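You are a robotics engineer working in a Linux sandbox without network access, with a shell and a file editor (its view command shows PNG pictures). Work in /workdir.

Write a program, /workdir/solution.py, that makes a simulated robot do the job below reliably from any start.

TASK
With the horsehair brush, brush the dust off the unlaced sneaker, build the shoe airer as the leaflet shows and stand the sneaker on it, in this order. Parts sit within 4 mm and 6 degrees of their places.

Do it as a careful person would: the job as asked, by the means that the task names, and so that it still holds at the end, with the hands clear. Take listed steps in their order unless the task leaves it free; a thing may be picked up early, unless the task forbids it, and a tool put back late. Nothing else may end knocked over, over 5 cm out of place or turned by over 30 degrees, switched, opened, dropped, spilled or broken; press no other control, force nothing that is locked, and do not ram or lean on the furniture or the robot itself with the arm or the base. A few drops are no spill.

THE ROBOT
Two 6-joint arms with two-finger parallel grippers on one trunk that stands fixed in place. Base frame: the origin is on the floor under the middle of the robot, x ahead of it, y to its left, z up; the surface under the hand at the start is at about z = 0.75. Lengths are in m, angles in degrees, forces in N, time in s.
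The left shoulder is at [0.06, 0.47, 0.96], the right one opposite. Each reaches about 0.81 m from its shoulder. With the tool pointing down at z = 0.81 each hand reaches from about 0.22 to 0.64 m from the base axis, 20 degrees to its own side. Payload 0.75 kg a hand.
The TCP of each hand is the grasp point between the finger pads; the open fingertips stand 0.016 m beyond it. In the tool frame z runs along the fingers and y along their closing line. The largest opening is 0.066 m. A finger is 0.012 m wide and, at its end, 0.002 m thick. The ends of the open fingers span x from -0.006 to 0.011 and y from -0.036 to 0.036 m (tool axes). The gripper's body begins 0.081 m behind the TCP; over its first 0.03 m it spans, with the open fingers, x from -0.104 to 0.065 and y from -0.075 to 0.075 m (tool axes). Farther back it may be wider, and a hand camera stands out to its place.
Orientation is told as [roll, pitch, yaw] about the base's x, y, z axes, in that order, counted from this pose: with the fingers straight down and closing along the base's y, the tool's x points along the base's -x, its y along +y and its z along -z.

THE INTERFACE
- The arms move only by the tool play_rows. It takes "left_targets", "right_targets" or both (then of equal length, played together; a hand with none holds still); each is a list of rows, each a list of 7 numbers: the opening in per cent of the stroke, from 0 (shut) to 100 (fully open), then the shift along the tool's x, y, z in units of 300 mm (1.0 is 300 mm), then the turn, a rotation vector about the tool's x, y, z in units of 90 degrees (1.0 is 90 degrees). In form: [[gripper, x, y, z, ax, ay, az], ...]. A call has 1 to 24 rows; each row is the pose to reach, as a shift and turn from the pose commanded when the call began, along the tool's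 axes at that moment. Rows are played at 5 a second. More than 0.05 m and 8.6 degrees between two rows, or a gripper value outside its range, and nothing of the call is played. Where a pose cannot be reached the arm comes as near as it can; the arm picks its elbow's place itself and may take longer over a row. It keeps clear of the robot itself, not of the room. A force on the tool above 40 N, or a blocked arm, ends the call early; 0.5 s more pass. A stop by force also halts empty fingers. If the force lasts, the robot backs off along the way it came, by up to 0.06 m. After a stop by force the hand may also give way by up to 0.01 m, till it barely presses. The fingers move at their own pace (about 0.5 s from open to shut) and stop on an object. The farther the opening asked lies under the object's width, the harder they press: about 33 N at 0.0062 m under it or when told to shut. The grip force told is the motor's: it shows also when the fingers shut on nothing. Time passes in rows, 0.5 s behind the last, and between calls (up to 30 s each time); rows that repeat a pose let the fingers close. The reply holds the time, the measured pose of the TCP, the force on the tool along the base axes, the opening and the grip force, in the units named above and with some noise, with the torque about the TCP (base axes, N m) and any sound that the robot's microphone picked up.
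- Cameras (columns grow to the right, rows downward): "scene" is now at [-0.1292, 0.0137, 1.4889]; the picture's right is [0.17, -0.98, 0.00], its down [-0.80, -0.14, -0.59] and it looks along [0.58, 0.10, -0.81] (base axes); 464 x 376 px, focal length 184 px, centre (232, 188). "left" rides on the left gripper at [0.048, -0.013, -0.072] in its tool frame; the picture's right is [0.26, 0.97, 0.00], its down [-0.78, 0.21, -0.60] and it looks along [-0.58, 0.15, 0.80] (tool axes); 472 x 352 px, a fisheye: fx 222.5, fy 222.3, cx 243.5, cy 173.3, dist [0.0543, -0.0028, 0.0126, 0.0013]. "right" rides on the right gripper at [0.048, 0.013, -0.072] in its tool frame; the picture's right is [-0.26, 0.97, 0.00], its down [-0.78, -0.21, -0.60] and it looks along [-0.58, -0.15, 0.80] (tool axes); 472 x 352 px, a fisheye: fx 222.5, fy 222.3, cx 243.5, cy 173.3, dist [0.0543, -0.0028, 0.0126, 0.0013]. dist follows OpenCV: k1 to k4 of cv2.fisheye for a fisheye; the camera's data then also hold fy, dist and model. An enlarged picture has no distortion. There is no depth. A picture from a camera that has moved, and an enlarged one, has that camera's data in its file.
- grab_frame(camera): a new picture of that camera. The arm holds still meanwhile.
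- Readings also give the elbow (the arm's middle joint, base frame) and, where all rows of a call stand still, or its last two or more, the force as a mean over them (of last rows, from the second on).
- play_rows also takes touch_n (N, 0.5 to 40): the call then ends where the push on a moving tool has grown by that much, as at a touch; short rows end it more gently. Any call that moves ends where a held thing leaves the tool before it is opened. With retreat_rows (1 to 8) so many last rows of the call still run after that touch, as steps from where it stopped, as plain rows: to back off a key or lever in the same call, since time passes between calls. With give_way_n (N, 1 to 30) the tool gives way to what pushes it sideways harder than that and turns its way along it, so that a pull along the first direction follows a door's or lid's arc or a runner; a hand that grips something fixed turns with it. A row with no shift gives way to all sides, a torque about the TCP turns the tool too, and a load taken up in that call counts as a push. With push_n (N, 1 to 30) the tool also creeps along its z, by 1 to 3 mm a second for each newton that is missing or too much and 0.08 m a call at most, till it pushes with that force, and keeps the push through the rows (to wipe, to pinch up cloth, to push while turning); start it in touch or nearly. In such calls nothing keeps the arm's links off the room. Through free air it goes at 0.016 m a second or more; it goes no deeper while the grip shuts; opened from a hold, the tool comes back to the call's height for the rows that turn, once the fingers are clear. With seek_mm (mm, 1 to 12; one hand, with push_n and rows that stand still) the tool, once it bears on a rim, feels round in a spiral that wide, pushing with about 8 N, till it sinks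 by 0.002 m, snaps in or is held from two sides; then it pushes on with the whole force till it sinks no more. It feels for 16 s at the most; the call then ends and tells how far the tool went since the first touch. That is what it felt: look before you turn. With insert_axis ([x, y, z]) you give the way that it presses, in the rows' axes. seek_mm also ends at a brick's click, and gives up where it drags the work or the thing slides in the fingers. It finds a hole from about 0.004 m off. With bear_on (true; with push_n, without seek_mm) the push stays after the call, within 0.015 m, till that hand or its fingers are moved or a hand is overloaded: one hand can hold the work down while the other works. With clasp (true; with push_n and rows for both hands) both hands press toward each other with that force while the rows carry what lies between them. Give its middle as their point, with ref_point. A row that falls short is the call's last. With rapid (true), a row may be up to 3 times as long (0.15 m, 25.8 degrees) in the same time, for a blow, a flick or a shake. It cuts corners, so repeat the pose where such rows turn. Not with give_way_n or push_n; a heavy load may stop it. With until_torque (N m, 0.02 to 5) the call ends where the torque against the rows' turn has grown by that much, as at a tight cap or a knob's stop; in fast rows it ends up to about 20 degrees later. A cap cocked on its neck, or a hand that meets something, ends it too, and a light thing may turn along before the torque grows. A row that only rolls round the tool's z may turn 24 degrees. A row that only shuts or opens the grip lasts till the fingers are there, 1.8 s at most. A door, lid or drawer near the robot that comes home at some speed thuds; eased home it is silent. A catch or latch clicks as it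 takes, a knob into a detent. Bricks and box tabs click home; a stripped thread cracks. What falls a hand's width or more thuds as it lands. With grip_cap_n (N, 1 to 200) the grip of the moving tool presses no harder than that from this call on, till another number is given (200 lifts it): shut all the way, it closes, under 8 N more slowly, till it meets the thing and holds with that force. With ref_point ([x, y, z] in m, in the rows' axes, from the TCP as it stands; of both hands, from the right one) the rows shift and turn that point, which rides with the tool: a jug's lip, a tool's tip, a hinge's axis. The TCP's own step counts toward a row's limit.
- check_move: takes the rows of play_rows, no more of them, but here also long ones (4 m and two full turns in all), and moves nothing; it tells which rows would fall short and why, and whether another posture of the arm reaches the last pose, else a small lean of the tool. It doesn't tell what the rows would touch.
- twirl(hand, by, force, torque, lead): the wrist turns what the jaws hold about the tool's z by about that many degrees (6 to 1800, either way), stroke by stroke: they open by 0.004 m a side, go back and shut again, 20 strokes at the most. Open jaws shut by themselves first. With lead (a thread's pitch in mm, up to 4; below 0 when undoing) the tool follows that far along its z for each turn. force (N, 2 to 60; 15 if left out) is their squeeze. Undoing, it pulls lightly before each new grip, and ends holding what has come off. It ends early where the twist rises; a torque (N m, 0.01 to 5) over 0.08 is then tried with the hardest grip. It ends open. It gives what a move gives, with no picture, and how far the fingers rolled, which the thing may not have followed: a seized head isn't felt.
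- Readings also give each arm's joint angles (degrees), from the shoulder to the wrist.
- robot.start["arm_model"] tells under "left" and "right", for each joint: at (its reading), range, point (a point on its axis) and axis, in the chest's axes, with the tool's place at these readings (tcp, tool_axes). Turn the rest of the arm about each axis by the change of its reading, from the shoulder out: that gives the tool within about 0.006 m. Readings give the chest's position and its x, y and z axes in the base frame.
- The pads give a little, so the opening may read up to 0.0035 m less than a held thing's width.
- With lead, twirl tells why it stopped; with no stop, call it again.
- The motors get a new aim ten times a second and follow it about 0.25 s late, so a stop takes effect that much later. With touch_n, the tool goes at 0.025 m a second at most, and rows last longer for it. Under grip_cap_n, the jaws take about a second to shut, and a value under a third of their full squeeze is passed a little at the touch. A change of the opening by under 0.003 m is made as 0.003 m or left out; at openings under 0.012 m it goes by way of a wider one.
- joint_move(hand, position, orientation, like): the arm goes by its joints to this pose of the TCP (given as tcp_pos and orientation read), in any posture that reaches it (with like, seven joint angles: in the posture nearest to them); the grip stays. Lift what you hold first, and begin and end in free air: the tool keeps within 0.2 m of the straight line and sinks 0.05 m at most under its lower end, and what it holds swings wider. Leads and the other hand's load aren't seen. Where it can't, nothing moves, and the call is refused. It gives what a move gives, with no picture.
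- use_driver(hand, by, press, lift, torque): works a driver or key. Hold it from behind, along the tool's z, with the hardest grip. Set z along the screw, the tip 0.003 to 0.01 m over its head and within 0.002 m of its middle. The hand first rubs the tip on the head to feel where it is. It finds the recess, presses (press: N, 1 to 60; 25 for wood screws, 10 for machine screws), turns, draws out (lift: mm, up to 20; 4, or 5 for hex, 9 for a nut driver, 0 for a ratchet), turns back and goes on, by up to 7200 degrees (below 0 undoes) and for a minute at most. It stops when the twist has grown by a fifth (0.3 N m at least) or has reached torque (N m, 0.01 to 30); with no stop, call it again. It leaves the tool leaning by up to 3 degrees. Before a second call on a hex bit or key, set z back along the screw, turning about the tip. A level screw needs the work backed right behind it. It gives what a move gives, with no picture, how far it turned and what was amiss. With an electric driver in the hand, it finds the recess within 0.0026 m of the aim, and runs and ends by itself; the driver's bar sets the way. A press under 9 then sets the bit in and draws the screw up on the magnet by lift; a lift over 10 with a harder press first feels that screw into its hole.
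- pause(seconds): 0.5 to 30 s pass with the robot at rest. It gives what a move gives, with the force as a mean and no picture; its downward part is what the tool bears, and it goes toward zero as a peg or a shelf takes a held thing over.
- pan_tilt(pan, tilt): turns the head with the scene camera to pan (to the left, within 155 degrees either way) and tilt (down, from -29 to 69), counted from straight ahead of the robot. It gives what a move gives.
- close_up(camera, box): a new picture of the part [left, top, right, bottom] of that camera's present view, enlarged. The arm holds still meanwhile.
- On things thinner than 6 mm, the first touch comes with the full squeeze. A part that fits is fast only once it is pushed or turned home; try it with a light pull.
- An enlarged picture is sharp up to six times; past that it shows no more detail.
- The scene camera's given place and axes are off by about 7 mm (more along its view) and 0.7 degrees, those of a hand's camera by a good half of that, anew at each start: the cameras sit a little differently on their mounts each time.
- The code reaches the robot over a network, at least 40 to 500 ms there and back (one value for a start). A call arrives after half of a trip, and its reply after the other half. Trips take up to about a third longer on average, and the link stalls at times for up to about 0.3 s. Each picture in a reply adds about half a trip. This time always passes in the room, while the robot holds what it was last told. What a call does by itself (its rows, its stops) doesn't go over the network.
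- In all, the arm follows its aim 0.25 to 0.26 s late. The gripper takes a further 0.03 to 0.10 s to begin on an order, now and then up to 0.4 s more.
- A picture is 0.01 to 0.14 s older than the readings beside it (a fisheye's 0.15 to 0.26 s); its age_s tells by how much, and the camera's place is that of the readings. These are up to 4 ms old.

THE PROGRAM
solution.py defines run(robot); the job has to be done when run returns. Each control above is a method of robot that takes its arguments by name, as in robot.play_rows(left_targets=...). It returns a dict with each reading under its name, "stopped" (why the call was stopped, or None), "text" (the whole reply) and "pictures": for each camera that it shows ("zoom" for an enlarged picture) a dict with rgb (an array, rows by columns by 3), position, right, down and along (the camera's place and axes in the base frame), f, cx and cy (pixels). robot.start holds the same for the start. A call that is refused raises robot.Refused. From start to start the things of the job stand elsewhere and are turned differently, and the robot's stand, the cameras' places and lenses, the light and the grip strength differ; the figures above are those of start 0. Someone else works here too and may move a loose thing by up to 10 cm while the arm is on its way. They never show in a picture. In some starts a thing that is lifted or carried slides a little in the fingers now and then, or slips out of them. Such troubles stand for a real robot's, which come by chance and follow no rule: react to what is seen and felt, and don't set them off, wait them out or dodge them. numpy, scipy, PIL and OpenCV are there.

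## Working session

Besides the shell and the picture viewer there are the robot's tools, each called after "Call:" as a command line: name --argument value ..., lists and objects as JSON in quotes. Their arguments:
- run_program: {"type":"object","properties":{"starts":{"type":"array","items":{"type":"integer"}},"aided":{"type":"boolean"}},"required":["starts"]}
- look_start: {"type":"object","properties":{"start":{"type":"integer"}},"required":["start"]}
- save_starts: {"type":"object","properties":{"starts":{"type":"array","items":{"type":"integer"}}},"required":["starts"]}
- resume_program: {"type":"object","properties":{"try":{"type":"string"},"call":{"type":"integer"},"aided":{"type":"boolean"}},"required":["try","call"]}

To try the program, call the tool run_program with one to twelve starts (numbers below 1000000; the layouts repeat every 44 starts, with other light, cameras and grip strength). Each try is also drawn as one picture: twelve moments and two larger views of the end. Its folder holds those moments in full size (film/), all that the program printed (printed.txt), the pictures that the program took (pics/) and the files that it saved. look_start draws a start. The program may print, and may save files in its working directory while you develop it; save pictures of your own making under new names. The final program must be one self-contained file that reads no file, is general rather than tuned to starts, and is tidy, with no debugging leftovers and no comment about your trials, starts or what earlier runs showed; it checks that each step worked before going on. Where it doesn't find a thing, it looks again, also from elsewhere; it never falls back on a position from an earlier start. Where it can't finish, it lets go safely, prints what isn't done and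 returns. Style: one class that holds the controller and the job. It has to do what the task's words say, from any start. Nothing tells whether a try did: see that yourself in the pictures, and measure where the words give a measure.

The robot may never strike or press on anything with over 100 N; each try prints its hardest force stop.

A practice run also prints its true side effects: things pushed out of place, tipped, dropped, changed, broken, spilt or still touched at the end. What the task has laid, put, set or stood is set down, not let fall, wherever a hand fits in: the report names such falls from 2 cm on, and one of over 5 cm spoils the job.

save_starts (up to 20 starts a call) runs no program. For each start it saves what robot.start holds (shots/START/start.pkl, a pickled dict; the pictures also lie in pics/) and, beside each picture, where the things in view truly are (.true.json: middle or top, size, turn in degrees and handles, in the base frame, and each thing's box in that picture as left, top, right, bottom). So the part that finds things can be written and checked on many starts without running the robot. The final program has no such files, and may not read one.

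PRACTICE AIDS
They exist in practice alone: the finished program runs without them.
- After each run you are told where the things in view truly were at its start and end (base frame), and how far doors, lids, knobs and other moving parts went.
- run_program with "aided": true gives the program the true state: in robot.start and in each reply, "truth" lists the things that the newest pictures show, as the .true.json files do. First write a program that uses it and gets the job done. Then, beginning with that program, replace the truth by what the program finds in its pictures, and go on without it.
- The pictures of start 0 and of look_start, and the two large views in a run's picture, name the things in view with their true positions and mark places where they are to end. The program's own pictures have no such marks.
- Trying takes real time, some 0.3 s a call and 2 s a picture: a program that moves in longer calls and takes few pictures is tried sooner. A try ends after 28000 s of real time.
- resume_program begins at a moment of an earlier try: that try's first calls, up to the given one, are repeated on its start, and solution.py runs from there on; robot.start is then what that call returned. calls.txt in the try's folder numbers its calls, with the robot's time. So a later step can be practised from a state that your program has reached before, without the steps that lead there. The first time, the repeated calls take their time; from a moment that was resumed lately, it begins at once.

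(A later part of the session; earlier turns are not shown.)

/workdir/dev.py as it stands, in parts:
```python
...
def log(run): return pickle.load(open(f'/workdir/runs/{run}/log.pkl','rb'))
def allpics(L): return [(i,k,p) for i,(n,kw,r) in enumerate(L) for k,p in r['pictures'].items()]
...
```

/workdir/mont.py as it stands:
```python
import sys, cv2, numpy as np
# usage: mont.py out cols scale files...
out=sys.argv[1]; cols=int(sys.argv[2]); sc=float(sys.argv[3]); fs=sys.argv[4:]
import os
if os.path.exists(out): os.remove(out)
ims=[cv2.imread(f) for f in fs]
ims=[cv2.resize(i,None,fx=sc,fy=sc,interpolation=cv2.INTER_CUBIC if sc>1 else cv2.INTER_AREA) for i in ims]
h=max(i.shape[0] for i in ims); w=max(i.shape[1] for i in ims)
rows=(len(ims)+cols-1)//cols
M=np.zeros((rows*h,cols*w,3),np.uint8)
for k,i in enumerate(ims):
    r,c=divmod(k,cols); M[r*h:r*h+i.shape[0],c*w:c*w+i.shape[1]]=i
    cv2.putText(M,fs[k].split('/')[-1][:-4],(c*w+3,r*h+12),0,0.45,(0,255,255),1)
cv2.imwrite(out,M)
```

```bash
cd /workdir && ls -la . src runs && cat src/a_head.py src/b_shapes.py src/c_parts.py
```

```text
.:
total 88
drwxr-xr-x  8 agent agent 4096 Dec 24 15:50 .
drwxr-xr-x 22 root  root  4096 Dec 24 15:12 ..
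-rw-r--r--  1 agent agent  707 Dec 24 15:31 an1.py
-rw-r--r--  1 agent agent 2263 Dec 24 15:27 base.py
-rw-r--r--  1 agent agent 1321 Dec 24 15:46 dev.py
-rw-r--r--  1 agent agent 1426 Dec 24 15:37 exp.py
-rw-r--r--  1 agent agent 4291 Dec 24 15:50 fing.py
-rw-r--r--  1 agent agent 2008 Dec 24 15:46 geo1.py
-rw-r--r--  1 agent agent 4783 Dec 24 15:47 geo2.py
-rw-r--r--  1 agent agent 1400 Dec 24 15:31 kin.py
-rw-r--r--  1 agent agent  663 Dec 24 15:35 mont.py
drwxr-xr-x  2 agent agent 4096 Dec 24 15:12 pics
drwxr-xr-x 13 agent agent 4096 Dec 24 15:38 runs
drwxr-xr-x 22 agent agent 4096 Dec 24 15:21 shots
-rw-r--r--  1 agent agent 3689 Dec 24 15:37 solution.py
drwxr-xr-x  2 agent agent 4096 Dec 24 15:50 src
drwxr-xr-x  3 agent agent 4096 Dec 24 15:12 start0
drwxr-xr-x  2 agent agent 4096 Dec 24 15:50 tmp
-rw-r--r--  1 agent agent 1431 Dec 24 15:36 v0.py

runs:
total 52
drwxr-xr-x 13 agent agent 4096 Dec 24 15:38 .
drwxr-xr-x  8 agent agent 4096 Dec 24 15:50 ..
drwxr-xr-x  3 agent agent 4096 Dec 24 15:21 002_start1
drwxr-xr-x  4 agent agent 4096 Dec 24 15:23 003_start1
drwxr-xr-x  4 agent agent 4096 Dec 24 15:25 004_start11
drwxr-xr-x  4 agent agent 4096 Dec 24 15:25 004_start17
drwxr-xr-x  4 agent agent 4096 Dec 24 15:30 005_start2
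drwxr-xr-x  4 agent agent 4096 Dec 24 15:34 006_start0
drwxr-xr-x  4 agent agent 4096 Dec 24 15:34 006_start12
drwxr-xr-x  4 agent agent 4096 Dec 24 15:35 006_start17
drwxr-xr-x  4 agent agent 4096 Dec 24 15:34 006_start4
drwxr-xr-x  4 agent agent 4096 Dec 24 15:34 006_start8
drwxr-xr-x  4 agent agent 4096 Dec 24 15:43 007_start11

src:
total 32
drwxr-xr-x 2 agent agent 4096 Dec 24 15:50 .
drwxr-xr-x 8 agent agent 4096 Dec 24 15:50 ..
-rw-r--r-- 1 agent agent 2851 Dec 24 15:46 a_head.py
-rw-r--r-- 1 agent agent 2465 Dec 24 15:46 b_shapes.py
-rw-r--r-- 1 agent agent 1551 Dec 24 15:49 c_parts.py
-rw-r--r-- 1 agent agent 9804 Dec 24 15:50 d_fit.py
"""Brush the dust off the unlaced sneaker, build the shoe airer, stand the sneaker on it.

The arms' readings are some millimetres and degrees off, so every grasp and every placing is
measured: shape models of the things are fitted to the edges in the scene camera's and the hand
cameras' pictures. The joints have friction, so the hands are brought to a pose by a servo on the
joint readings. Lengths are in metres, poses are 4 x 4 matrices.
"""
import itertools
import math
from types import SimpleNamespace as Record

import cv2
import numpy as np
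from scipy import ndimage
from scipy.spatial.transform import Rotation

MM = 0.001
DEG = math.pi / 180


# ---------------------------------------------------------------- poses and frames

def turn(vector):
    """Rotation matrix of a rotation vector."""
    return cv2.Rodrigues(np.asarray(vector, float))[0]


def turn_of(matrix):
    """Rotation vector of a rotation matrix or a pose."""
    return Rotation.from_matrix(matrix[:3, :3]).as_rotvec()


def pose(place=(0, 0, 0), axes=None):
    result = np.eye(4)
    result[:3, 3] = place
    if axes is not None:
        result[:3, :3] = axes
    return result


def shift(x=0.0, y=0.0, z=0.0):
    return pose((x, y, z))


def spin(x=0.0, y=0.0, z=0.0):
    """A turn about x, then y, then z, in degrees."""
    return pose(axes=turn((0, 0, z * DEG)) @ turn((0, y * DEG, 0)) @ turn((x * DEG, 0, 0)))


def inverse(a):
    return pose(-a[:3, :3].T @ a[:3, 3], a[:3, :3].T)


def apply(a, points):
    return np.asarray(points, float) @ a[:3, :3].T + a[:3, 3]


def gap(a, b):
    """Shift and turn, along the common axes, that lead from pose a to pose b."""
    return np.r_[b[:3, 3] - a[:3, 3], turn_of(b[:3, :3] @ a[:3, :3].T)]


def moved(a, step):
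    return pose(a[:3, 3] + step[:3], turn(step[3:]) @ a[:3, :3])


def yaw_of(a):
    return math.atan2(a[1, 0], a[0, 0]) / DEG


def norm(vectors):
    return np.linalg.norm(vectors, axis=-1)


def unit(vectors):
    return vectors / (norm(vectors)[..., None] + 1e-12)


def frame(at=None, parent=None, shape=None, **more):
    """A node in the tree of frames: a thing, a tool or a camera."""
    return Record(at=np.eye(4) if at is None else at, parent=parent, shape=shape, **more)


def world(node):
    return node.at if node.parent is None else world(node.parent) @ node.at


def hangs_on(node, other):
    return node is not None and (node is other or hangs_on(node.parent, other))


def attach(node, parent):
    """Hang a frame on another parent and leave it where it is."""
    at = world(node)
    node.parent, node.at = parent, at if parent is None else inverse(world(parent)) @ at


def spread(shifts, turns):
    """Doubt about a pose along its own axes, from millimetres and degrees."""
    return np.diag(np.r_[np.broadcast_to(shifts, 3) * MM, np.broadcast_to(turns, 3) * DEG])


# ---------------------------------------------------------------- shapes

BEECH, PINE, BLACK, WALNUT = (225, 178, 120), (180, 152, 108), (62, 62, 62), (90, 54, 40)


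def block(x, y, z):
    """The 8 corners of a box, from its ranges in millimetres."""
    return np.array(list(itertools.product(x, y, z)), float) * MM


def wedge(low, high):
    """The 8 corners of a block between two level rectangles, each (x range, y range, z) in mm."""
    return np.array([(end[0][i], end[1][j], end[2]) for i in (0, 1) for j in (0, 1)
                     for end in (low, high)], float) * MM


def reach_into(planes, points):
    """How far points lie outside the nearest block (negative: inside)."""
    return (np.einsum('mfk,nk->nmf', planes[..., :3], points) - planes[..., 3]).max(2).min(1)


def make_shape(blocks, colour=None, pitch=3 * MM):
    """A union of convex blocks: their faces and, if it has a colour, points along its edges."""
    corners = np.array(blocks)
    cube = corners.reshape(-1, 2, 2, 2, 3)
    planes = []
    for axis, end in itertools.product((1, 2, 3), (0, 1)):
        face = cube.take(end, axis)
        normal = unit(np.cross(face[:, 1, 1] - face[:, 0, 0], face[:, 1, 0] - face[:, 0, 1]))
        middle = face.mean((1, 2))
        normal *= np.sign(((middle - corners.mean(1)) * normal).sum(1))[:, None]
        planes.append(np.c_[normal, (normal * middle).sum(1)])
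    shape = Record(corners=corners.reshape(-1, 3), planes=np.stack(planes, 1), colour=colour,
                   points=np.zeros((0, 3)), tangents=np.zeros((0, 3)), pitch=pitch)
    if colour is None:
        return shape
    points, tangents = [], []
    for axis in (1, 2, 3):
        for a, b in zip(cube.take(0, axis).reshape(-1, 3), cube.take(1, axis).reshape(-1, 3)):
            count = round(norm(b - a) / pitch)
            points += [a + (b - a) * (k + 0.5) / count for k in range(count)]
            tangents += [unit(b - a)] * count
    points, tangents = np.array(points), np.array(tangents)
    across = unit(np.cross(tangents, (0.31, 0.52, 0.83)))
    filled = sum(reach_into(shape.planes, points + 0.1 * MM * (
        math.cos(a) * across + math.sin(a) * np.cross(tangents, across))) < 0
        for a in np.arange(12) * math.pi / 6)
    keep = np.flatnonzero(filled % 6)
    keep = keep[np.sort(np.unique(np.round(points[keep] / MM, 1), axis=0, return_index=True)[1])]
    shape.points, shape.tangents = points[keep], tangents[keep]
    return shape


def foot_blocks():
    blocks = [block((-75, 75), (-135, 135), (0, 4))]
    for x, s in itertools.product((-58, 58), (-1, 1)):
        blocks += [block((x + s * 4.7, x + s * 8.5), (-130, 130), (4, 18)),
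                   block((x - 4.7, x + 4.7), (s * 125.9, s * 130), (4, 18))]
    return blocks + [block((-49.5, 49.5), (s * 129.3, s * 132.7), (4, 12.4)) for s in (-1, 1)]


def side_blocks():
    """A side stands along y with its low end at +y: seven teeth with six notches between them."""
    cuts = [124.8] + [y + s * 8.25 for y, _ in NOTCHES for s in (1, -1)] + [-124.8]
    blocks = []
    for k, (high, low) in enumerate(zip(cuts, cuts[1:])):
        corners = block((-4, 4), (low, high), (0, NOTCHES[k // 2][1] if k % 2 else 1))
        if k % 2 == 0:
            corners[1::2, 2] = 60.5 * MM - 0.138 * corners[1::2, 1]
        blocks.append(corners)
    return blocks


NOTCHES = [(110 - 44 * k, 34.3 + 6.07 * k) for k in range(6)]  # y and floor height on a side, mm
SLOT_X, SLOT_FLOOR = 58 * MM, 4 * MM
BOARD_THICKNESS = 6 * MM

FOOT = make_shape(foot_blocks(), BLACK)
SIDE = make_shape(side_blocks(), BEECH, 2 * MM)
SLAT = make_shape([block((-72, 72), (-7.5, 7.5), (0, 15))], BEECH, 2 * MM)
HEEL_STOP = make_shape([block((-72, 72), (-7.5, 7.5), (0, 42))], WALNUT, 2 * MM)
BOARD = make_shape([block((-117.5, 117.5), (-405, 405), (-6, 0))], PINE, 5 * MM)
CLEATS = make_shape([block((x + s * 5.2, x + s * 12.4), (y - 11.7, y + 11.7), (0, 12))
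                     for x in (-50, 50) for y in (205, 345) for s in (-1, 1)], BEECH, 2 * MM)
```

```bash
cd /workdir && cat src/d_fit.py && cat base.py kin.py dev.py
```

```text
# ---------------------------------------------------------------- pictures and model fitting

def make_view(picture, camera):
    """A picture with its lens, the frame of its camera and its colour gradients."""
    rgb = np.asarray(picture['rgb'], np.float32)
    soft = cv2.GaussianBlur(rgb, (0, 0), 0.7)
    return Record(camera=camera, rgb=rgb, f=picture['f'], dist=picture.get('dist'),
                  focal=np.array([picture['f'], picture.get('fy', picture['f'])]),
                  centre=np.array([picture['cx'], picture['cy']]) - 0.5,
                  slopes=[cv2.Sobel(soft, -1, k, 1 - k, ksize=3, scale=1 / 8) for k in (1, 0)],
                  level=cv2.GaussianBlur(rgb.mean(2), (0, 0), 2) + 25)


def camera_pose(picture):
    left, _, right = np.linalg.svd(np.array([picture[k] for k in ('right', 'down', 'along')]).T)
    return pose(picture['position'], left @ right)


def project(view, points):
    """Pixels of points in the base frame, and whether the picture covers them."""
    local = apply(inverse(world(view.camera)), points)
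    radius = norm(local[..., :2]) + 1e-12
    angle = np.arctan2(radius, local[..., 2])
    if view.dist is None:
        out = np.tan(np.minimum(angle, 1.3))
    else:
        out = angle * np.polyval([*view.dist[::-1], 1], np.minimum(angle, 1.3) ** 2)
    pixels = local[..., :2] * (out / radius)[..., None] * view.focal + view.centre
    size = np.array(view.rgb.shape[1::-1])
    return pixels, (angle < 1.08) & ((pixels > 2) & (pixels < size - 3)).all(-1)


def sample(image, pixels):
    return cv2.remap(image, pixels.astype(np.float32), None, cv2.INTER_LINEAR,
                     borderMode=cv2.BORDER_REPLICATE)


def cast(origin, rays, things):
    """Distance, index of the thing and face normal where each ray first meets a thing."""
    depth, index = np.full(len(rays), np.inf), np.full(len(rays), -1)
    normals = np.zeros((len(rays), 3))
    for k, thing in enumerate(things):
        at, planes, corners = world(thing), thing.shape.planes, thing.shape.corners
        start, ways = apply(inverse(at), origin), rays @ at[:3, :3]
        ends = (np.stack([corners.min(0), corners.max(0)]) - start)[:, None] / (ways + 1e-12)
        near = np.flatnonzero(ends.min(0).max(1) < np.minimum(ends.max(0).min(1), depth))
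        rate = (ways[near] @ planes[..., :3].reshape(-1, 3).T).reshape(len(near), len(planes), 6)
        rate[rate == 0] = 1e-12
        length = (planes[..., 3] - planes[..., :3] @ start) / rate
        entry = np.where(rate < 0, length, -np.inf)
        first = entry.max(2)
        leave = np.where(rate > 0, length, np.inf).min(2)
        first[(first > leave) | (first < 0)] = np.inf
        rows, best = np.arange(len(near)), first.argmin(1)
        face = planes[best, entry[rows, best].argmax(1), :3]
        hit = first[rows, best] < depth[near]
        depth[near[hit]], index[near[hit]] = first[rows, best][hit], k
        normals[near[hit]] = face[hit] @ at[:3, :3].T
    return depth, index, normals


def visible_edges(view, things, wanted):
    """The edge points of the wanted things that a view shows, with the contrast to expect."""
    eye = world(view.camera)[:3, 3]
    found = []
    for k, thing in enumerate(things):
        if any(thing is other for other in wanted):
            at, shape = world(thing), thing.shape
            points, tangents = apply(at, shape.points), shape.tangents @ at[:3, :3].T
            spacing = shape.pitch * view.f * norm(np.cross(unit(points - eye), tangents))
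            share = np.minimum(1, spacing / norm(points - eye) / 5)
            keep = project(view, points)[1] & (np.arange(len(points)) * 0.618034 % 1 < share)
            found.append(np.c_[points, tangents, np.full(len(points), k)][keep])
    points, tangents, owner = np.split(np.vstack(found), [3, 6], axis=1)
    owner = owner[:, 0].astype(int)
    distance = norm(points - eye)
    aside = unit(np.cross(points - eye, tangents)) * (distance / view.f)[:, None]
    depth, index, normals = (a.reshape(2, len(points), *a.shape[1:]) for a in cast(
        eye, unit(np.vstack([points - 1.3 * aside, points + 1.3 * aside]) - eye), things))
    colours = np.array([t.shape.colour or (np.nan,) * 3 for t in things] + [(np.nan,) * 3])
    tone = colours[index] * (0.72 + 0.28 * normals[..., 2:])
    flat = (index[0] == index[1]) & ((normals[0] * normals[1]).sum(1) > 0.9)
    keep = (depth.min(0) > distance * (1 - 6 / view.f) - MM) & (index == owner).any(0) & ~flat
    contrast = np.nan_to_num((tone[1] - tone[0]) / (tone.mean((0, 2))[:, None] + 25))
    return Record(points=points[keep], tangents=tangents[keep], aside=aside[keep],
                  owner=owner[keep], contrast=contrast[keep])


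def edge_peaks(view, pixels, normals, contrast, span):
    """Offsets and strengths of the four best colour steps across each model edge."""
    offsets = np.arange(-span, span + 1.0)
    line = pixels[:, None] + offsets[:, None] * normals[:, None]
    along = normals[:, None, ::-1] * (1, -1)
    slope = sum(sample(image, line + k * along) * normals[:, axis, None, None]
                for axis, image in enumerate(view.slopes) for k in (-1.5, 0, 1.5)) / 3
    signed = (norm(contrast) > 0.2)[:, None]
    answer = np.where(signed, (slope * unit(contrast)[:, None]).sum(2), norm(slope))
    before, here, after = answer[:, :-2], answer[:, 1:-1], answer[:, 2:]
    strength = np.maximum(here, 0) / sample(view.level, line)[:, 1:-1]
    strength *= (here >= before) & (here > after)
    place = offsets[1:-1] + (after - before) / (2 * np.maximum(2 * here - before - after, 1e-6))
    best = np.argsort(-strength * np.exp(-(offsets[1:-1] / span) ** 2), axis=1)[:, :4]
    strength = np.take_along_axis(strength, best, 1)
    expected = np.where(signed, 0.03 + 0.04 * norm(contrast)[:, None], 0.06)
    return (np.take_along_axis(place, best, 1).clip(-span, span),
            strength ** 2 / (strength ** 2 + expected ** 2), signed[:, 0])


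def linearise(views, things, wanted, free, doubt):
    """Edge offsets in all views, and how they change with the free frames' parameters."""
    parts = []
    for view in views:
        edges = visible_edges(view, things, wanted)
        if not len(edges.points):
            continue
        pixels = project(view, edges.points)[0]
        rate = np.stack([project(view, edges.points + 1e-5 * axis)[0] - pixels
                         for axis in np.eye(3)], 2) / 1e-5
        normals = unit(np.einsum('nik,nk->ni', rate, edges.tangents))[:, ::-1] * (1, -1)
        pull = np.einsum('ni,nik->nk', normals, rate)
        sign = np.sign((pull * edges.aside).sum(1))[:, None]
        normals, pull = normals * sign, pull * sign
        columns = []
        for node, scale in free:
            at = world(node)
            moves = np.array([hangs_on(thing, node) for thing in things], float)[edges.owner]
            moves -= hangs_on(view.camera, node)
            lever = np.cross(edges.points - at[:3, 3], pull)
            columns.append(np.c_[pull @ at[:3, :3], lever @ at[:3, :3]] @ scale * moves[:, None])
        slope = np.hstack(columns)
        span = int(np.clip(2.5 * doubt * np.percentile(norm(slope), 90), 5, 60))
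        parts.append((slope, *edge_peaks(view, pixels, normals, edges.contrast, span), edges.owner))
    return [np.concatenate(column) for column in zip(*parts)]


def fit(views, things, wanted, free, tries=1):
    """Move the free frames, each given as (frame, spread), till the models meet the pictures.

    Several guesses are drawn from the spreads and annealed side by side. The result tells for
    each wanted thing how many of its clear edges were found, and what doubt is left.
    """
    homes = [node.at for node, _ in free]
    cuts = np.cumsum([scale.shape[1] for _, scale in free])
    state, identity = np.zeros(cuts[-1]), np.eye(cuts[-1])
    result = Record(found=[0.0] * len(wanted), count=[0] * len(wanted), state=state, score=0.0,
                    doubt=[scale @ scale.T for _, scale in free])
    for doubt, count in ((1.0, tries), (0.1, 1), (0.0, 1)):
        measured = linearise(views, things, wanted, free, doubt)
        if not measured:
            return result
        slope, places, strengths, signed, owner = measured
        weight = np.where(signed, 0.3, 0.15)
        steps = np.random.default_rng(0).normal(size=(count, len(state)))
        steps[0] = 0
        widest = np.clip(doubt * np.median(norm(slope)) * (0.3 if count > 1 else 0.7), 1.2, 8)
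        for width in np.geomspace(widest, 0.8, 10 if doubt else 5):
            errors = places - (steps @ slope.T)[..., None]
            belief = strengths * np.exp(-0.5 * (errors / width) ** 2)
            total = belief.sum(2) + 0.1
            normal = (slope.T * (weight * (1 - 0.1 / total))[:, None]) @ slope / width ** 2
            force = (weight * (belief * errors).sum(2) / total) @ slope / width ** 2
            steps += np.linalg.solve(normal + identity, (force - state - steps)[..., None])[..., 0]
        scores = np.log(total / 0.1) @ weight - 0.5 * norm(state + steps) ** 2
        best = scores.argmax()
        state += steps[best]
        for (node, scale), home, part in zip(free, homes, np.split(state, cuts[:-1])):
            node.at = home @ moved(np.eye(4), scale @ part)
    met = (strengths * (np.abs(errors[best]) < 1.3)).max(1) > 0.3
    for k, thing in enumerate(wanted):
        own = signed & np.array([other is thing for other in things])[owner]
        result.found[k], result.count[k] = met[own].sum() / max(own.sum(), 1), int(own.sum())
    left = np.linalg.inv(normal[best] + identity)
    result.doubt = [scale @ left[end - scale.shape[1]:end, end - scale.shape[1]:end] @ scale.T
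                    for (_, scale), end in zip(free, cuts)]
    result.score = scores[best]
    return result


import numpy as np, pickle, math
from scipy.spatial.transform import Rotation as Rot
R0=np.diag([-1.,1,-1])
def rpy(r,p,y): return Rot.from_euler('xyz',[r,p,y],degrees=True).as_matrix()@R0
def to_rpy(R): return Rot.from_matrix(R@R0).as_euler('xyz',degrees=True)
def proj(c,p):
    d=np.array(p)-c['position']
    return c['cx']+c['f']*d@c['right']/(d@c['along']), c['cy']+c['f']*d@c['down']/(d@c['along'])
class B:
    def __init__(s,robot):
        s.robot=robot; s.r=robot.start; s.log=[('start',{},robot.start)]; s.g={'left':100,'right':100}
        s.cmd={h:(np.array(s.r[h+'_tcp_pos']),rpy(0,0,0)) for h in s.g}
        t=robot.start.get('truth') or []
        s.T={}
        for x in t: s.T.setdefault(x['name'],[]).append(x)
    def call(s,name,**kw):
        r=getattr(s.robot,name)(**kw)
        s.log.append((name,kw,r))
        if 'left_tcp_pos' in r: s.r=r
        return r
    def pose(s,h): return np.array(s.r[h+'_tcp_pos']), rpy(*s.r[h+'_orientation'])
    def go(s,h,p,R=None,g=None,step=0.03,ang=6,hold=0,**kw):
        p=np.array(p,float)
        p0,Rc=s.cmd[h]
        if R is None: R=Rc
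        if g is not None: s.g[h]=g
        d=Rc.T@(p-p0); w=Rot.from_matrix(Rc.T@R).as_rotvec(degrees=True)
        n=max(1,math.ceil(np.linalg.norm(d)/step),math.ceil(np.linalg.norm(w)/ang))
        if n+hold>24:
            s.go(h,(p+p0)/2,Rc@Rot.from_rotvec(w/2,degrees=True).as_matrix(),g,step,ang,0,**kw)
            return s.go(h,p,R,g,step,ang,hold,**kw)
        rows=[[s.g[h]]+list(d*k/n/0.3)+list(w*k/n/90) for k in range(1,n+1)]
        rows+= [rows[-1]]*hold
        r=s.call('play_rows',**{h+'_targets':[[float(x) for x in q] for q in rows]},**kw)
        s.cmd[h]=(p,R)
        return r
    def jm(s,h,p,o):
        r=s.call('joint_move',hand=h,position=[float(x) for x in p],orientation=[float(x) for x in o])
        s.cmd[h]=(np.array(p,float),rpy(*o)); return r
    def show(s,h,tag=''):
        p,R=s.pose(h); pc,Rc=s.cmd[h]
        print(tag,h,'t',s.r['clock'],'p',np.round(p*1000,1),'p-cmd',np.round((p-pc)*1000,1),'rot-cmd',np.round(Rot.from_matrix(R@Rc.T).as_rotvec(degrees=True),1),'F',s.r[h+'_force'],'w',s.r[h+'_gripper_width'],s.r[h+'_finger_force'],s.r['stopped'] or '')
    def save(s): pickle.dump(s.log,open('log.pkl','wb'))
import numpy as np
from scipy.spatial.transform import Rotation as Rot
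def rotv(w):
    t=np.linalg.norm(w)
    if t<1e-12: return np.eye(3)
    x,y,z=w/t; K=np.array([[0,-z,y],[z,0,-x],[-y,x,0]])
    return np.eye(3)+np.sin(t)*K+(1-np.cos(t))*K@K
class Kin:
    def __init__(s,start,h):
        m=start['arm_model'][h]; I=[0,1,3,4,5,6]
        c=np.array(start['chest position'])
        s.at=np.radians(np.array(m['at'])[I]); s.pt=np.array(m['point'])[I]+c; s.ax=np.array(m['axis'])[I]
        s.ax/=np.linalg.norm(s.ax,axis=1)[:,None]
        s.rng=np.radians(np.array(m['range'])[I]); s.tcp=np.array(m['tcp'])+c
        u,_,v=np.linalg.svd(np.array(m['tool_axes']).T); s.R=u@v
    def fk(s,q,jac=False):
        R=np.eye(3); t=np.zeros(3); P=[];A=[]
        for j in range(6):
            P.append(R@s.pt[j]+t); A.append(R@s.ax[j])
            Rj=rotv(s.ax[j]*(q[j]-s.at[j])); t=t+R@(s.pt[j]-Rj@s.pt[j]); R=R@Rj
        p=R@s.tcp+t
        if jac:
            P=np.array(P);A=np.array(A)
            return p,R@s.R,np.vstack([np.cross(A,p-P).T,A.T]),P
        return p,R@s.R
    def ik(s,p,R,q):
        q=np.array(q,float)
        for _ in range(50):
            a,B,J,_=s.fk(q,True)
            e=np.r_[p-a,Rot.from_matrix(R@B.T).as_rotvec()]
            if np.abs(e).max()<1e-7: break
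            d=np.linalg.solve(J.T@J+1e-6*np.eye(6),J.T@e); q+=d*min(1,0.4/np.abs(d).max())
        return q
import glob,pickle,sys,time
for _f in sorted(glob.glob('/workdir/src/[a-f]_*.py')): exec(compile(open(_f).read(),_f,'exec'))
np.set_printoptions(precision=2,suppress=True,linewidth=220)
def log(run): return pickle.load(open(f'/workdir/runs/{run}/log.pkl','rb'))
def allpics(L): return [(i,k,p) for i,(n,kw,r) in enumerate(L) for k,p in r['pictures'].items()]
def truth(r):
    T={}
    for x in r.get('truth') or []: T.setdefault(x['name'],[]).append(x)
    return T
def mmdeg(g): return np.r_[g[:3]/MM,g[3:]/DEG]
def draw(view,things,wanted=None,s=2,gamma=.7,box=None):
    im=(255*(view.rgb[:,:,::-1]/255.)**gamma).astype(np.uint8); im=cv2.resize(im,None,fx=s,fy=s,interpolation=cv2.INTER_CUBIC)
    e=visible_edges(view,things,wanted or things); px=project(view,e.points)[0]
    for p,c in zip(px,e.contrast):
        x,y=np.round((p+.5)*s-.5).astype(int); im[y:y+2,x:x+2]=(0,0,255) if norm(c)>.2 else (255,255,0)
    return im if box is None else im[int(box[1]*s):int(box[3]*s),int(box[0]*s):int(box[2]*s)]
def tile(ims,cols,out='/workdir/tmp/a.png'):
    h=max(i.shape[0] for i in ims); w=max(i.shape[1] for i in ims); rows=(len(ims)+cols-1)//cols
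    M=np.zeros((rows*h,cols*w,3),np.uint8)
    for k,i in enumerate(ims):
        r,c=divmod(k,cols); M[r*h:r*h+i.shape[0],c*w:c*w+i.shape[1]]=i
    cv2.imwrite(out,M)
```

View /workdir/start0/pics/000_scene.png

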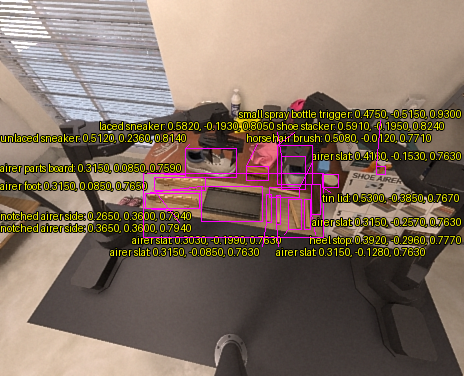

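```bash
cd /workdir && ls runs/006_start0 runs/006_start0/pics runs/007_start11/pics | head -120; cat exp.py; python3 -c "
exec(open('dev.py').read())
L=log('006_start0')
for i,k,p in allpics(L): print(i,k,p['rgb'].shape,L[i][0],L[i][1])
print(L[0][2]['arm_model'])
for x in L[0][2]['truth']: print(x)
"
```

```text
runs/006_start0:
calls.txt
film
film.png
log.pkl
pics
printed.txt
solution.py

runs/006_start0/pics:
000_left.json
000_left.png
000_right.json
000_right.png
000_scene.json
000_scene.png
006_scene.json
006_scene.png
007_zoom.json
007_zoom.png
008_zoom.json
008_zoom.png
009_zoom.json
009_zoom.png
010_zoom.json
010_zoom.png
011_zoom.json
011_zoom.png
012_zoom.json
012_zoom.png

runs/007_start11/pics:
000_left.json
000_left.png
000_right.json
000_right.png
000_scene.json
000_scene.png
005_left.json
005_left.png
007_left.json
007_left.png
008_zoom.json
008_zoom.png
011_left.json
011_left.png
012_zoom.json
012_zoom.png
014_left.json
014_left.png
015_zoom.json
015_zoom.png
018_left.json
018_left.png
020_left.json
020_left.png
021_zoom.json
021_zoom.png
024_left.json
024_left.png
025_zoom.json
025_zoom.png
027_left.json
027_left.png
029_left.json
029_left.png
032_left.json
032_left.png
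035_left.json
035_left.png
037_left.json
037_left.png
040_left.json
040_left.png
042_left.json
042_left.png
046_left.json
046_left.png
050_left.json
050_left.png
053_left.json
053_left.png
056_left.json
056_left.png
058_left.json
058_left.png
061_left.json
061_left.png
064_left.json
064_left.png
066_left.json
066_left.png
069_left.json
069_left.png
071_left.json
071_left.png
074_left.json
074_left.png
076_left.json
076_left.png
079_left.json
079_left.png
081_left.json
081_left.png
084_left.json
084_left.png
086_left.json
086_left.png
089_left.json
089_left.png
091_left.json
091_left.png
094_left.json
094_left.png
096_left.json
096_left.png
099_left.json
099_left.png
101_left.json
101_left.png
def run(robot):
    b=B(robot)
    try: go(b)
    finally: b.save()
def go(b):
    f=np.array(b.T['airer foot'][0]['centre']); f[2]=0.756
    b.go('right',b.cmd['right'][0]*[1,1,0]+[0,0,1.13])
    b.jm('right',[0.33,-0.55,1.13],[0,0,-40])
    def shot(p,o,box=None,g=None):
        b.go('left',f+p,rpy(*o),g=g,hold=1)
        b.call('grab_frame',camera='left')
        if box: b.call('close_up',camera='left',box=box)
    shot([0,0.05,0.2],[0,0,0])
    shot([-0.05,0.125,0.07],[0,0,0],[230,60,350,180])
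    shot([-0.05,0.10,0.07],[0,0,90],[230,60,350,180])
    shot([-0.05,0.05,0.12],[0,0,90],[230,60,350,180])
    shot([-0.05,0.2,0.15],[0,0,0])
    shot([-0.06,0.22,0.12],[0,-30,0],[180,60,380,260])
    shot([-0.06,0.34,0.12],[0,-30,0],[180,60,380,260])
    shot([-0.04,0.28,0.16],[0,-10,0],g=50)
    shot([-0.04,0.28,0.16],[0,10,0],g=22)
    shot([-0.04,0.28,0.16],[0,20,0],g=0)
    rng=np.random.default_rng(0)
    for i in range(24):
        shot([rng.uniform(-.08,.05),rng.uniform(-.1,.2),rng.uniform(.12,.2)],[rng.uniform(-20,5),rng.uniform(-20,15),rng.choice([0,-90,90,0])+rng.uniform(-10,10)],g=100)
    s=np.array(b.T['unlaced sneaker'][0]['centre'])-f; s[2]=0
    for d,o in [([-.1,0,.22],[0,0,0]),([0,0,.22],[0,20,0]),([0,.1,.22],[0,0,-90]),([0,.2,.17],[-20,0,-90]),([0,-.1,.22],[0,0,90]),([0,-.2,.17],[0,0,90]),([-.12,-.1,.16],[0,-20,30]),([-.12,0,.16],[0,-25,0]),([0.0,-.08,.22],[0,0,130])]:
        shot(s+d,o)
0 scene (376, 464, 3) start {}
0 right (352, 472, 3) start {}
0 left (352, 472, 3) start {}
5 scene (376, 464, 3) grab_frame {'camera': 'scene'}
6 zoom (376, 464, 3) close_up {'camera': 'scene', 'box': [np.float64(89.61954040293878), np.float64(83.7970821286525), np.float64(339.6195404029388), np.float64(286.2970821286525)]}
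7 zoom (376, 464, 3) close_up {'camera': 'scene', 'box': [np.float64(174.65187659893598), np.float64(167.55587909329117), np.float64(252.65187659893598), np.float64(230.73587909329117)]}
8 zoom (376, 464, 3) close_up {'camera': 'scene', 'box': [np.float64(113.260324944165), np.float64(165.15631817989302), np.float64(191.260324944165), np.float64(228.33631817989303)]}
9 zoom (376, 464, 3) close_up {'camera': 'scene', 'box': [np.float64(228.49982581827538), np.float64(154.91146349712892), np.float64(318.4998258182754), np.float64(227.81146349712895)]}
10 zoom (376, 464, 3) close_up {'camera': 'scene', 'box': [np.float64(145.90675398076232), np.float64(128.67648856946167), np.float64(223.90675398076232), np.float64(191.85648856946167)]}
11 zoom (376, 464, 3) close_up {'camera': 'scene', 'box': [np.float64(195.51410206661106), np.float64(135.09422883763185), np.float64(273.51410206661103), np.float64(198.27422883763185)]}
{'left': {'at': [51.74, 15.57, 0.0, 78.74, -0.02, 86.65, 51.54], 'range': [[-175.0, 175.0], [-104.0, 70.0], [0.0, 0.0], [2.0, 178.0], [-175.0, 175.0], [-105.0, 126.0], [-175.0, 175.0]], 'point': [[0.06, 0.47, -0.048], [0.06, 0.47, 0.0], [0.06, 0.47, 0.0], [0.1454, 0.3617, 0.273], [0.2689, 0.2051, 0.2579], [0.3306, 0.1268, 0.2504], [0.3296, 0.1282, 0.1457]], 'axis': [[0.0, 0.0, -1.0], [0.7852, 0.6192, 0.0], [0.0, 0.0, 0.0], [0.7852, 0.6192, 0.0], [-0.6175, 0.783, 0.0753], [0.7852, 0.6192, 0.0004], [0.0101, -0.0134, 0.9999]], 'slides': [False, False, False, False, False, False, False], 'tcp': [0.3287, 0.1295, 0.0507], 'tool_axes': [[-1.0, 0.0027, 0.0093], [0.0028, 0.9999, 0.0134], [-0.0093, 0.0134, -0.9999]]}, 'right': {'at': [52.47, 18.93, 0.0, 66.03, 0.02, 96.08, 52.16], 'range': [[-175.0, 175.0], [-104.0, 70.0], [0.0, 0.0], [2.0, 178.0], [-175.0, 175.0], [-105.0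, 126.0], [-175.0, 175.0]], 'point': [[0.06, -0.47, -0.0481], [0.06, -0.47, 0.0], [0.06, -0.47, 0.0], [0.1536, -0.3481, 0.2645], [0.275, -0.1901, 0.282], [0.3356, -0.1111, 0.2908], [0.3345, -0.1126, 0.1861]], 'axis': [[0.0, 0.0, 1.0], [-0.7931, 0.6091, 0.0], [0.0, 0.0, 0.0], [-0.7931, 0.6091, 0.0], [0.6068, 0.79, 0.0878], [-0.7931, 0.6091, 0.0003], [-0.0113, -0.0143, -0.9998]], 'slides': [False, False, False, False, False, False, False], 'tcp': [0.3335, -0.114, 0.0911], 'tool_axes': [[-0.9999, -0.0047, 0.0106], [-0.0048, 0.9999, -0.0142], [-0.0105, -0.0142, -0.9998]]}}
{'name': 'horsehair brush', 'centre': [0.508, -0.012, 0.771], 'size': [0.108, 0.04, 0.043], 'yaw': -95.0, 'tilt': 0, 'foot_top_z': [0.75, 0.793]}
{'name': 'unlaced sneaker', 'centre': [0.512, 0.236, 0.814], 'size': [0.267, 0.107, 0.128], 'yaw': -89.0, 'tilt': 0, 'foot_top_z': [0.75, 0.878]}
{'name': 'notched airer side', 'centre': [0.265, 0.36, 0.794], 'size': [0.25, 0.008, 0.076], 'yaw': -90.0, 'tilt': 0, 'foot_top_z': [0.756, 0.832]}
{'name': 'notched airer side', 'centre': [0.365, 0.36, 0.794], 'size': [0.25, 0.008, 0.076], 'yaw': -90.0, 'tilt': 0, 'foot_top_z': [0.756, 0.832]}
{'name': 'heel stop', 'centre': [0.392, -0.296, 0.777], 'size': [0.015, 0.144, 0.042], 'yaw': -89.0, 'tilt': 0, 'foot_top_z': [0.756, 0.798]}
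{'name': 'airer slat', 'centre': [0.315, -0.257, 0.763], 'size': [0.015, 0.144, 0.015], 'yaw': -90.0, 'tilt': 0, 'foot_top_z': [0.756, 0.771]}
{'name': 'airer slat', 'centre': [0.416, -0.153, 0.763], 'size': [0.015, 0.144, 0.015], 'yaw': 174.0, 'tilt': 0, 'foot_top_z': [0.756, 0.771]}
{'name': 'airer slat', 'centre': [0.303, -0.199, 0.763], 'size': [0.015, 0.144, 0.015], 'yaw': -75.0, 'tilt': 0, 'foot_top_z': [0.756, 0.771]}
{'name': 'airer slat', 'centre': [0.315, -0.128, 0.763], 'size': [0.015, 0.144, 0.015], 'yaw': -90.0, 'tilt': 0, 'foot_top_z': [0.756, 0.771]}
{'name': 'airer slat', 'centre': [0.315, -0.085, 0.763], 'size': [0.015, 0.144, 0.015], 'yaw': -90.0, 'tilt': 0, 'foot_top_z': [0.756, 0.771]}
{'name': 'airer foot', 'centre': [0.315, 0.085, 0.765], 'size': [0.27, 0.15, 0.018], 'yaw': -90.0, 'tilt': 0, 'foot_top_z': [0.756, 0.774]}
{'name': 'airer parts board', 'centre': [0.315, 0.085, 0.759], 'size': [0.81, 0.235, 0.018], 'yaw': -90.0, 'tilt': 0, 'foot_top_z': [0.75, 0.768]}
{'name': 'shoe stacker', 'centre': [0.591, -0.195, 0.824], 'size': [0.147, 0.235, 0.148], 'yaw': -92.0, 'tilt': 0, 'foot_top_z': [0.75, 0.898]}
{'name': 'laced sneaker', 'centre': [0.582, -0.193, 0.805], 'size': [0.267, 0.107, 0.11], 'yaw': 6.0, 'tilt': 0, 'foot_top_z': [0.75, 0.86]}
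{'name': 'tin lid', 'centre': [0.53, -0.385, 0.767], 'size': [0.078, 0.077, 0.011], 'yaw': -80.0, 'tilt': 0, 'foot_top_z': [0.761, 0.772]}
{'name': 'small spray bottle trigger', 'centre': [0.475, -0.515, 0.93], 'handles': [[0.468, -0.517, 0.925]], 'moves': 'turns', 'axis': [0.17, -0.98, 0.0], 'pivot': [0.479, -0.515, 0.953], 'now': -0.0, 'shut_open': [0.0, 20.0]}
```

```bash
cd /workdir && python3 mont.py tmp/a.png 3 1.3 runs/006_start0/pics/007_zoom.png runs/006_start0/pics/010_zoom.png runs/006_start0/pics/011_zoom.png runs/006_start4/pics/007_zoom.png runs/006_start4/pics/010_zoom.png runs/006_start4/pics/011_zoom.png
```

```text
(no output)
```

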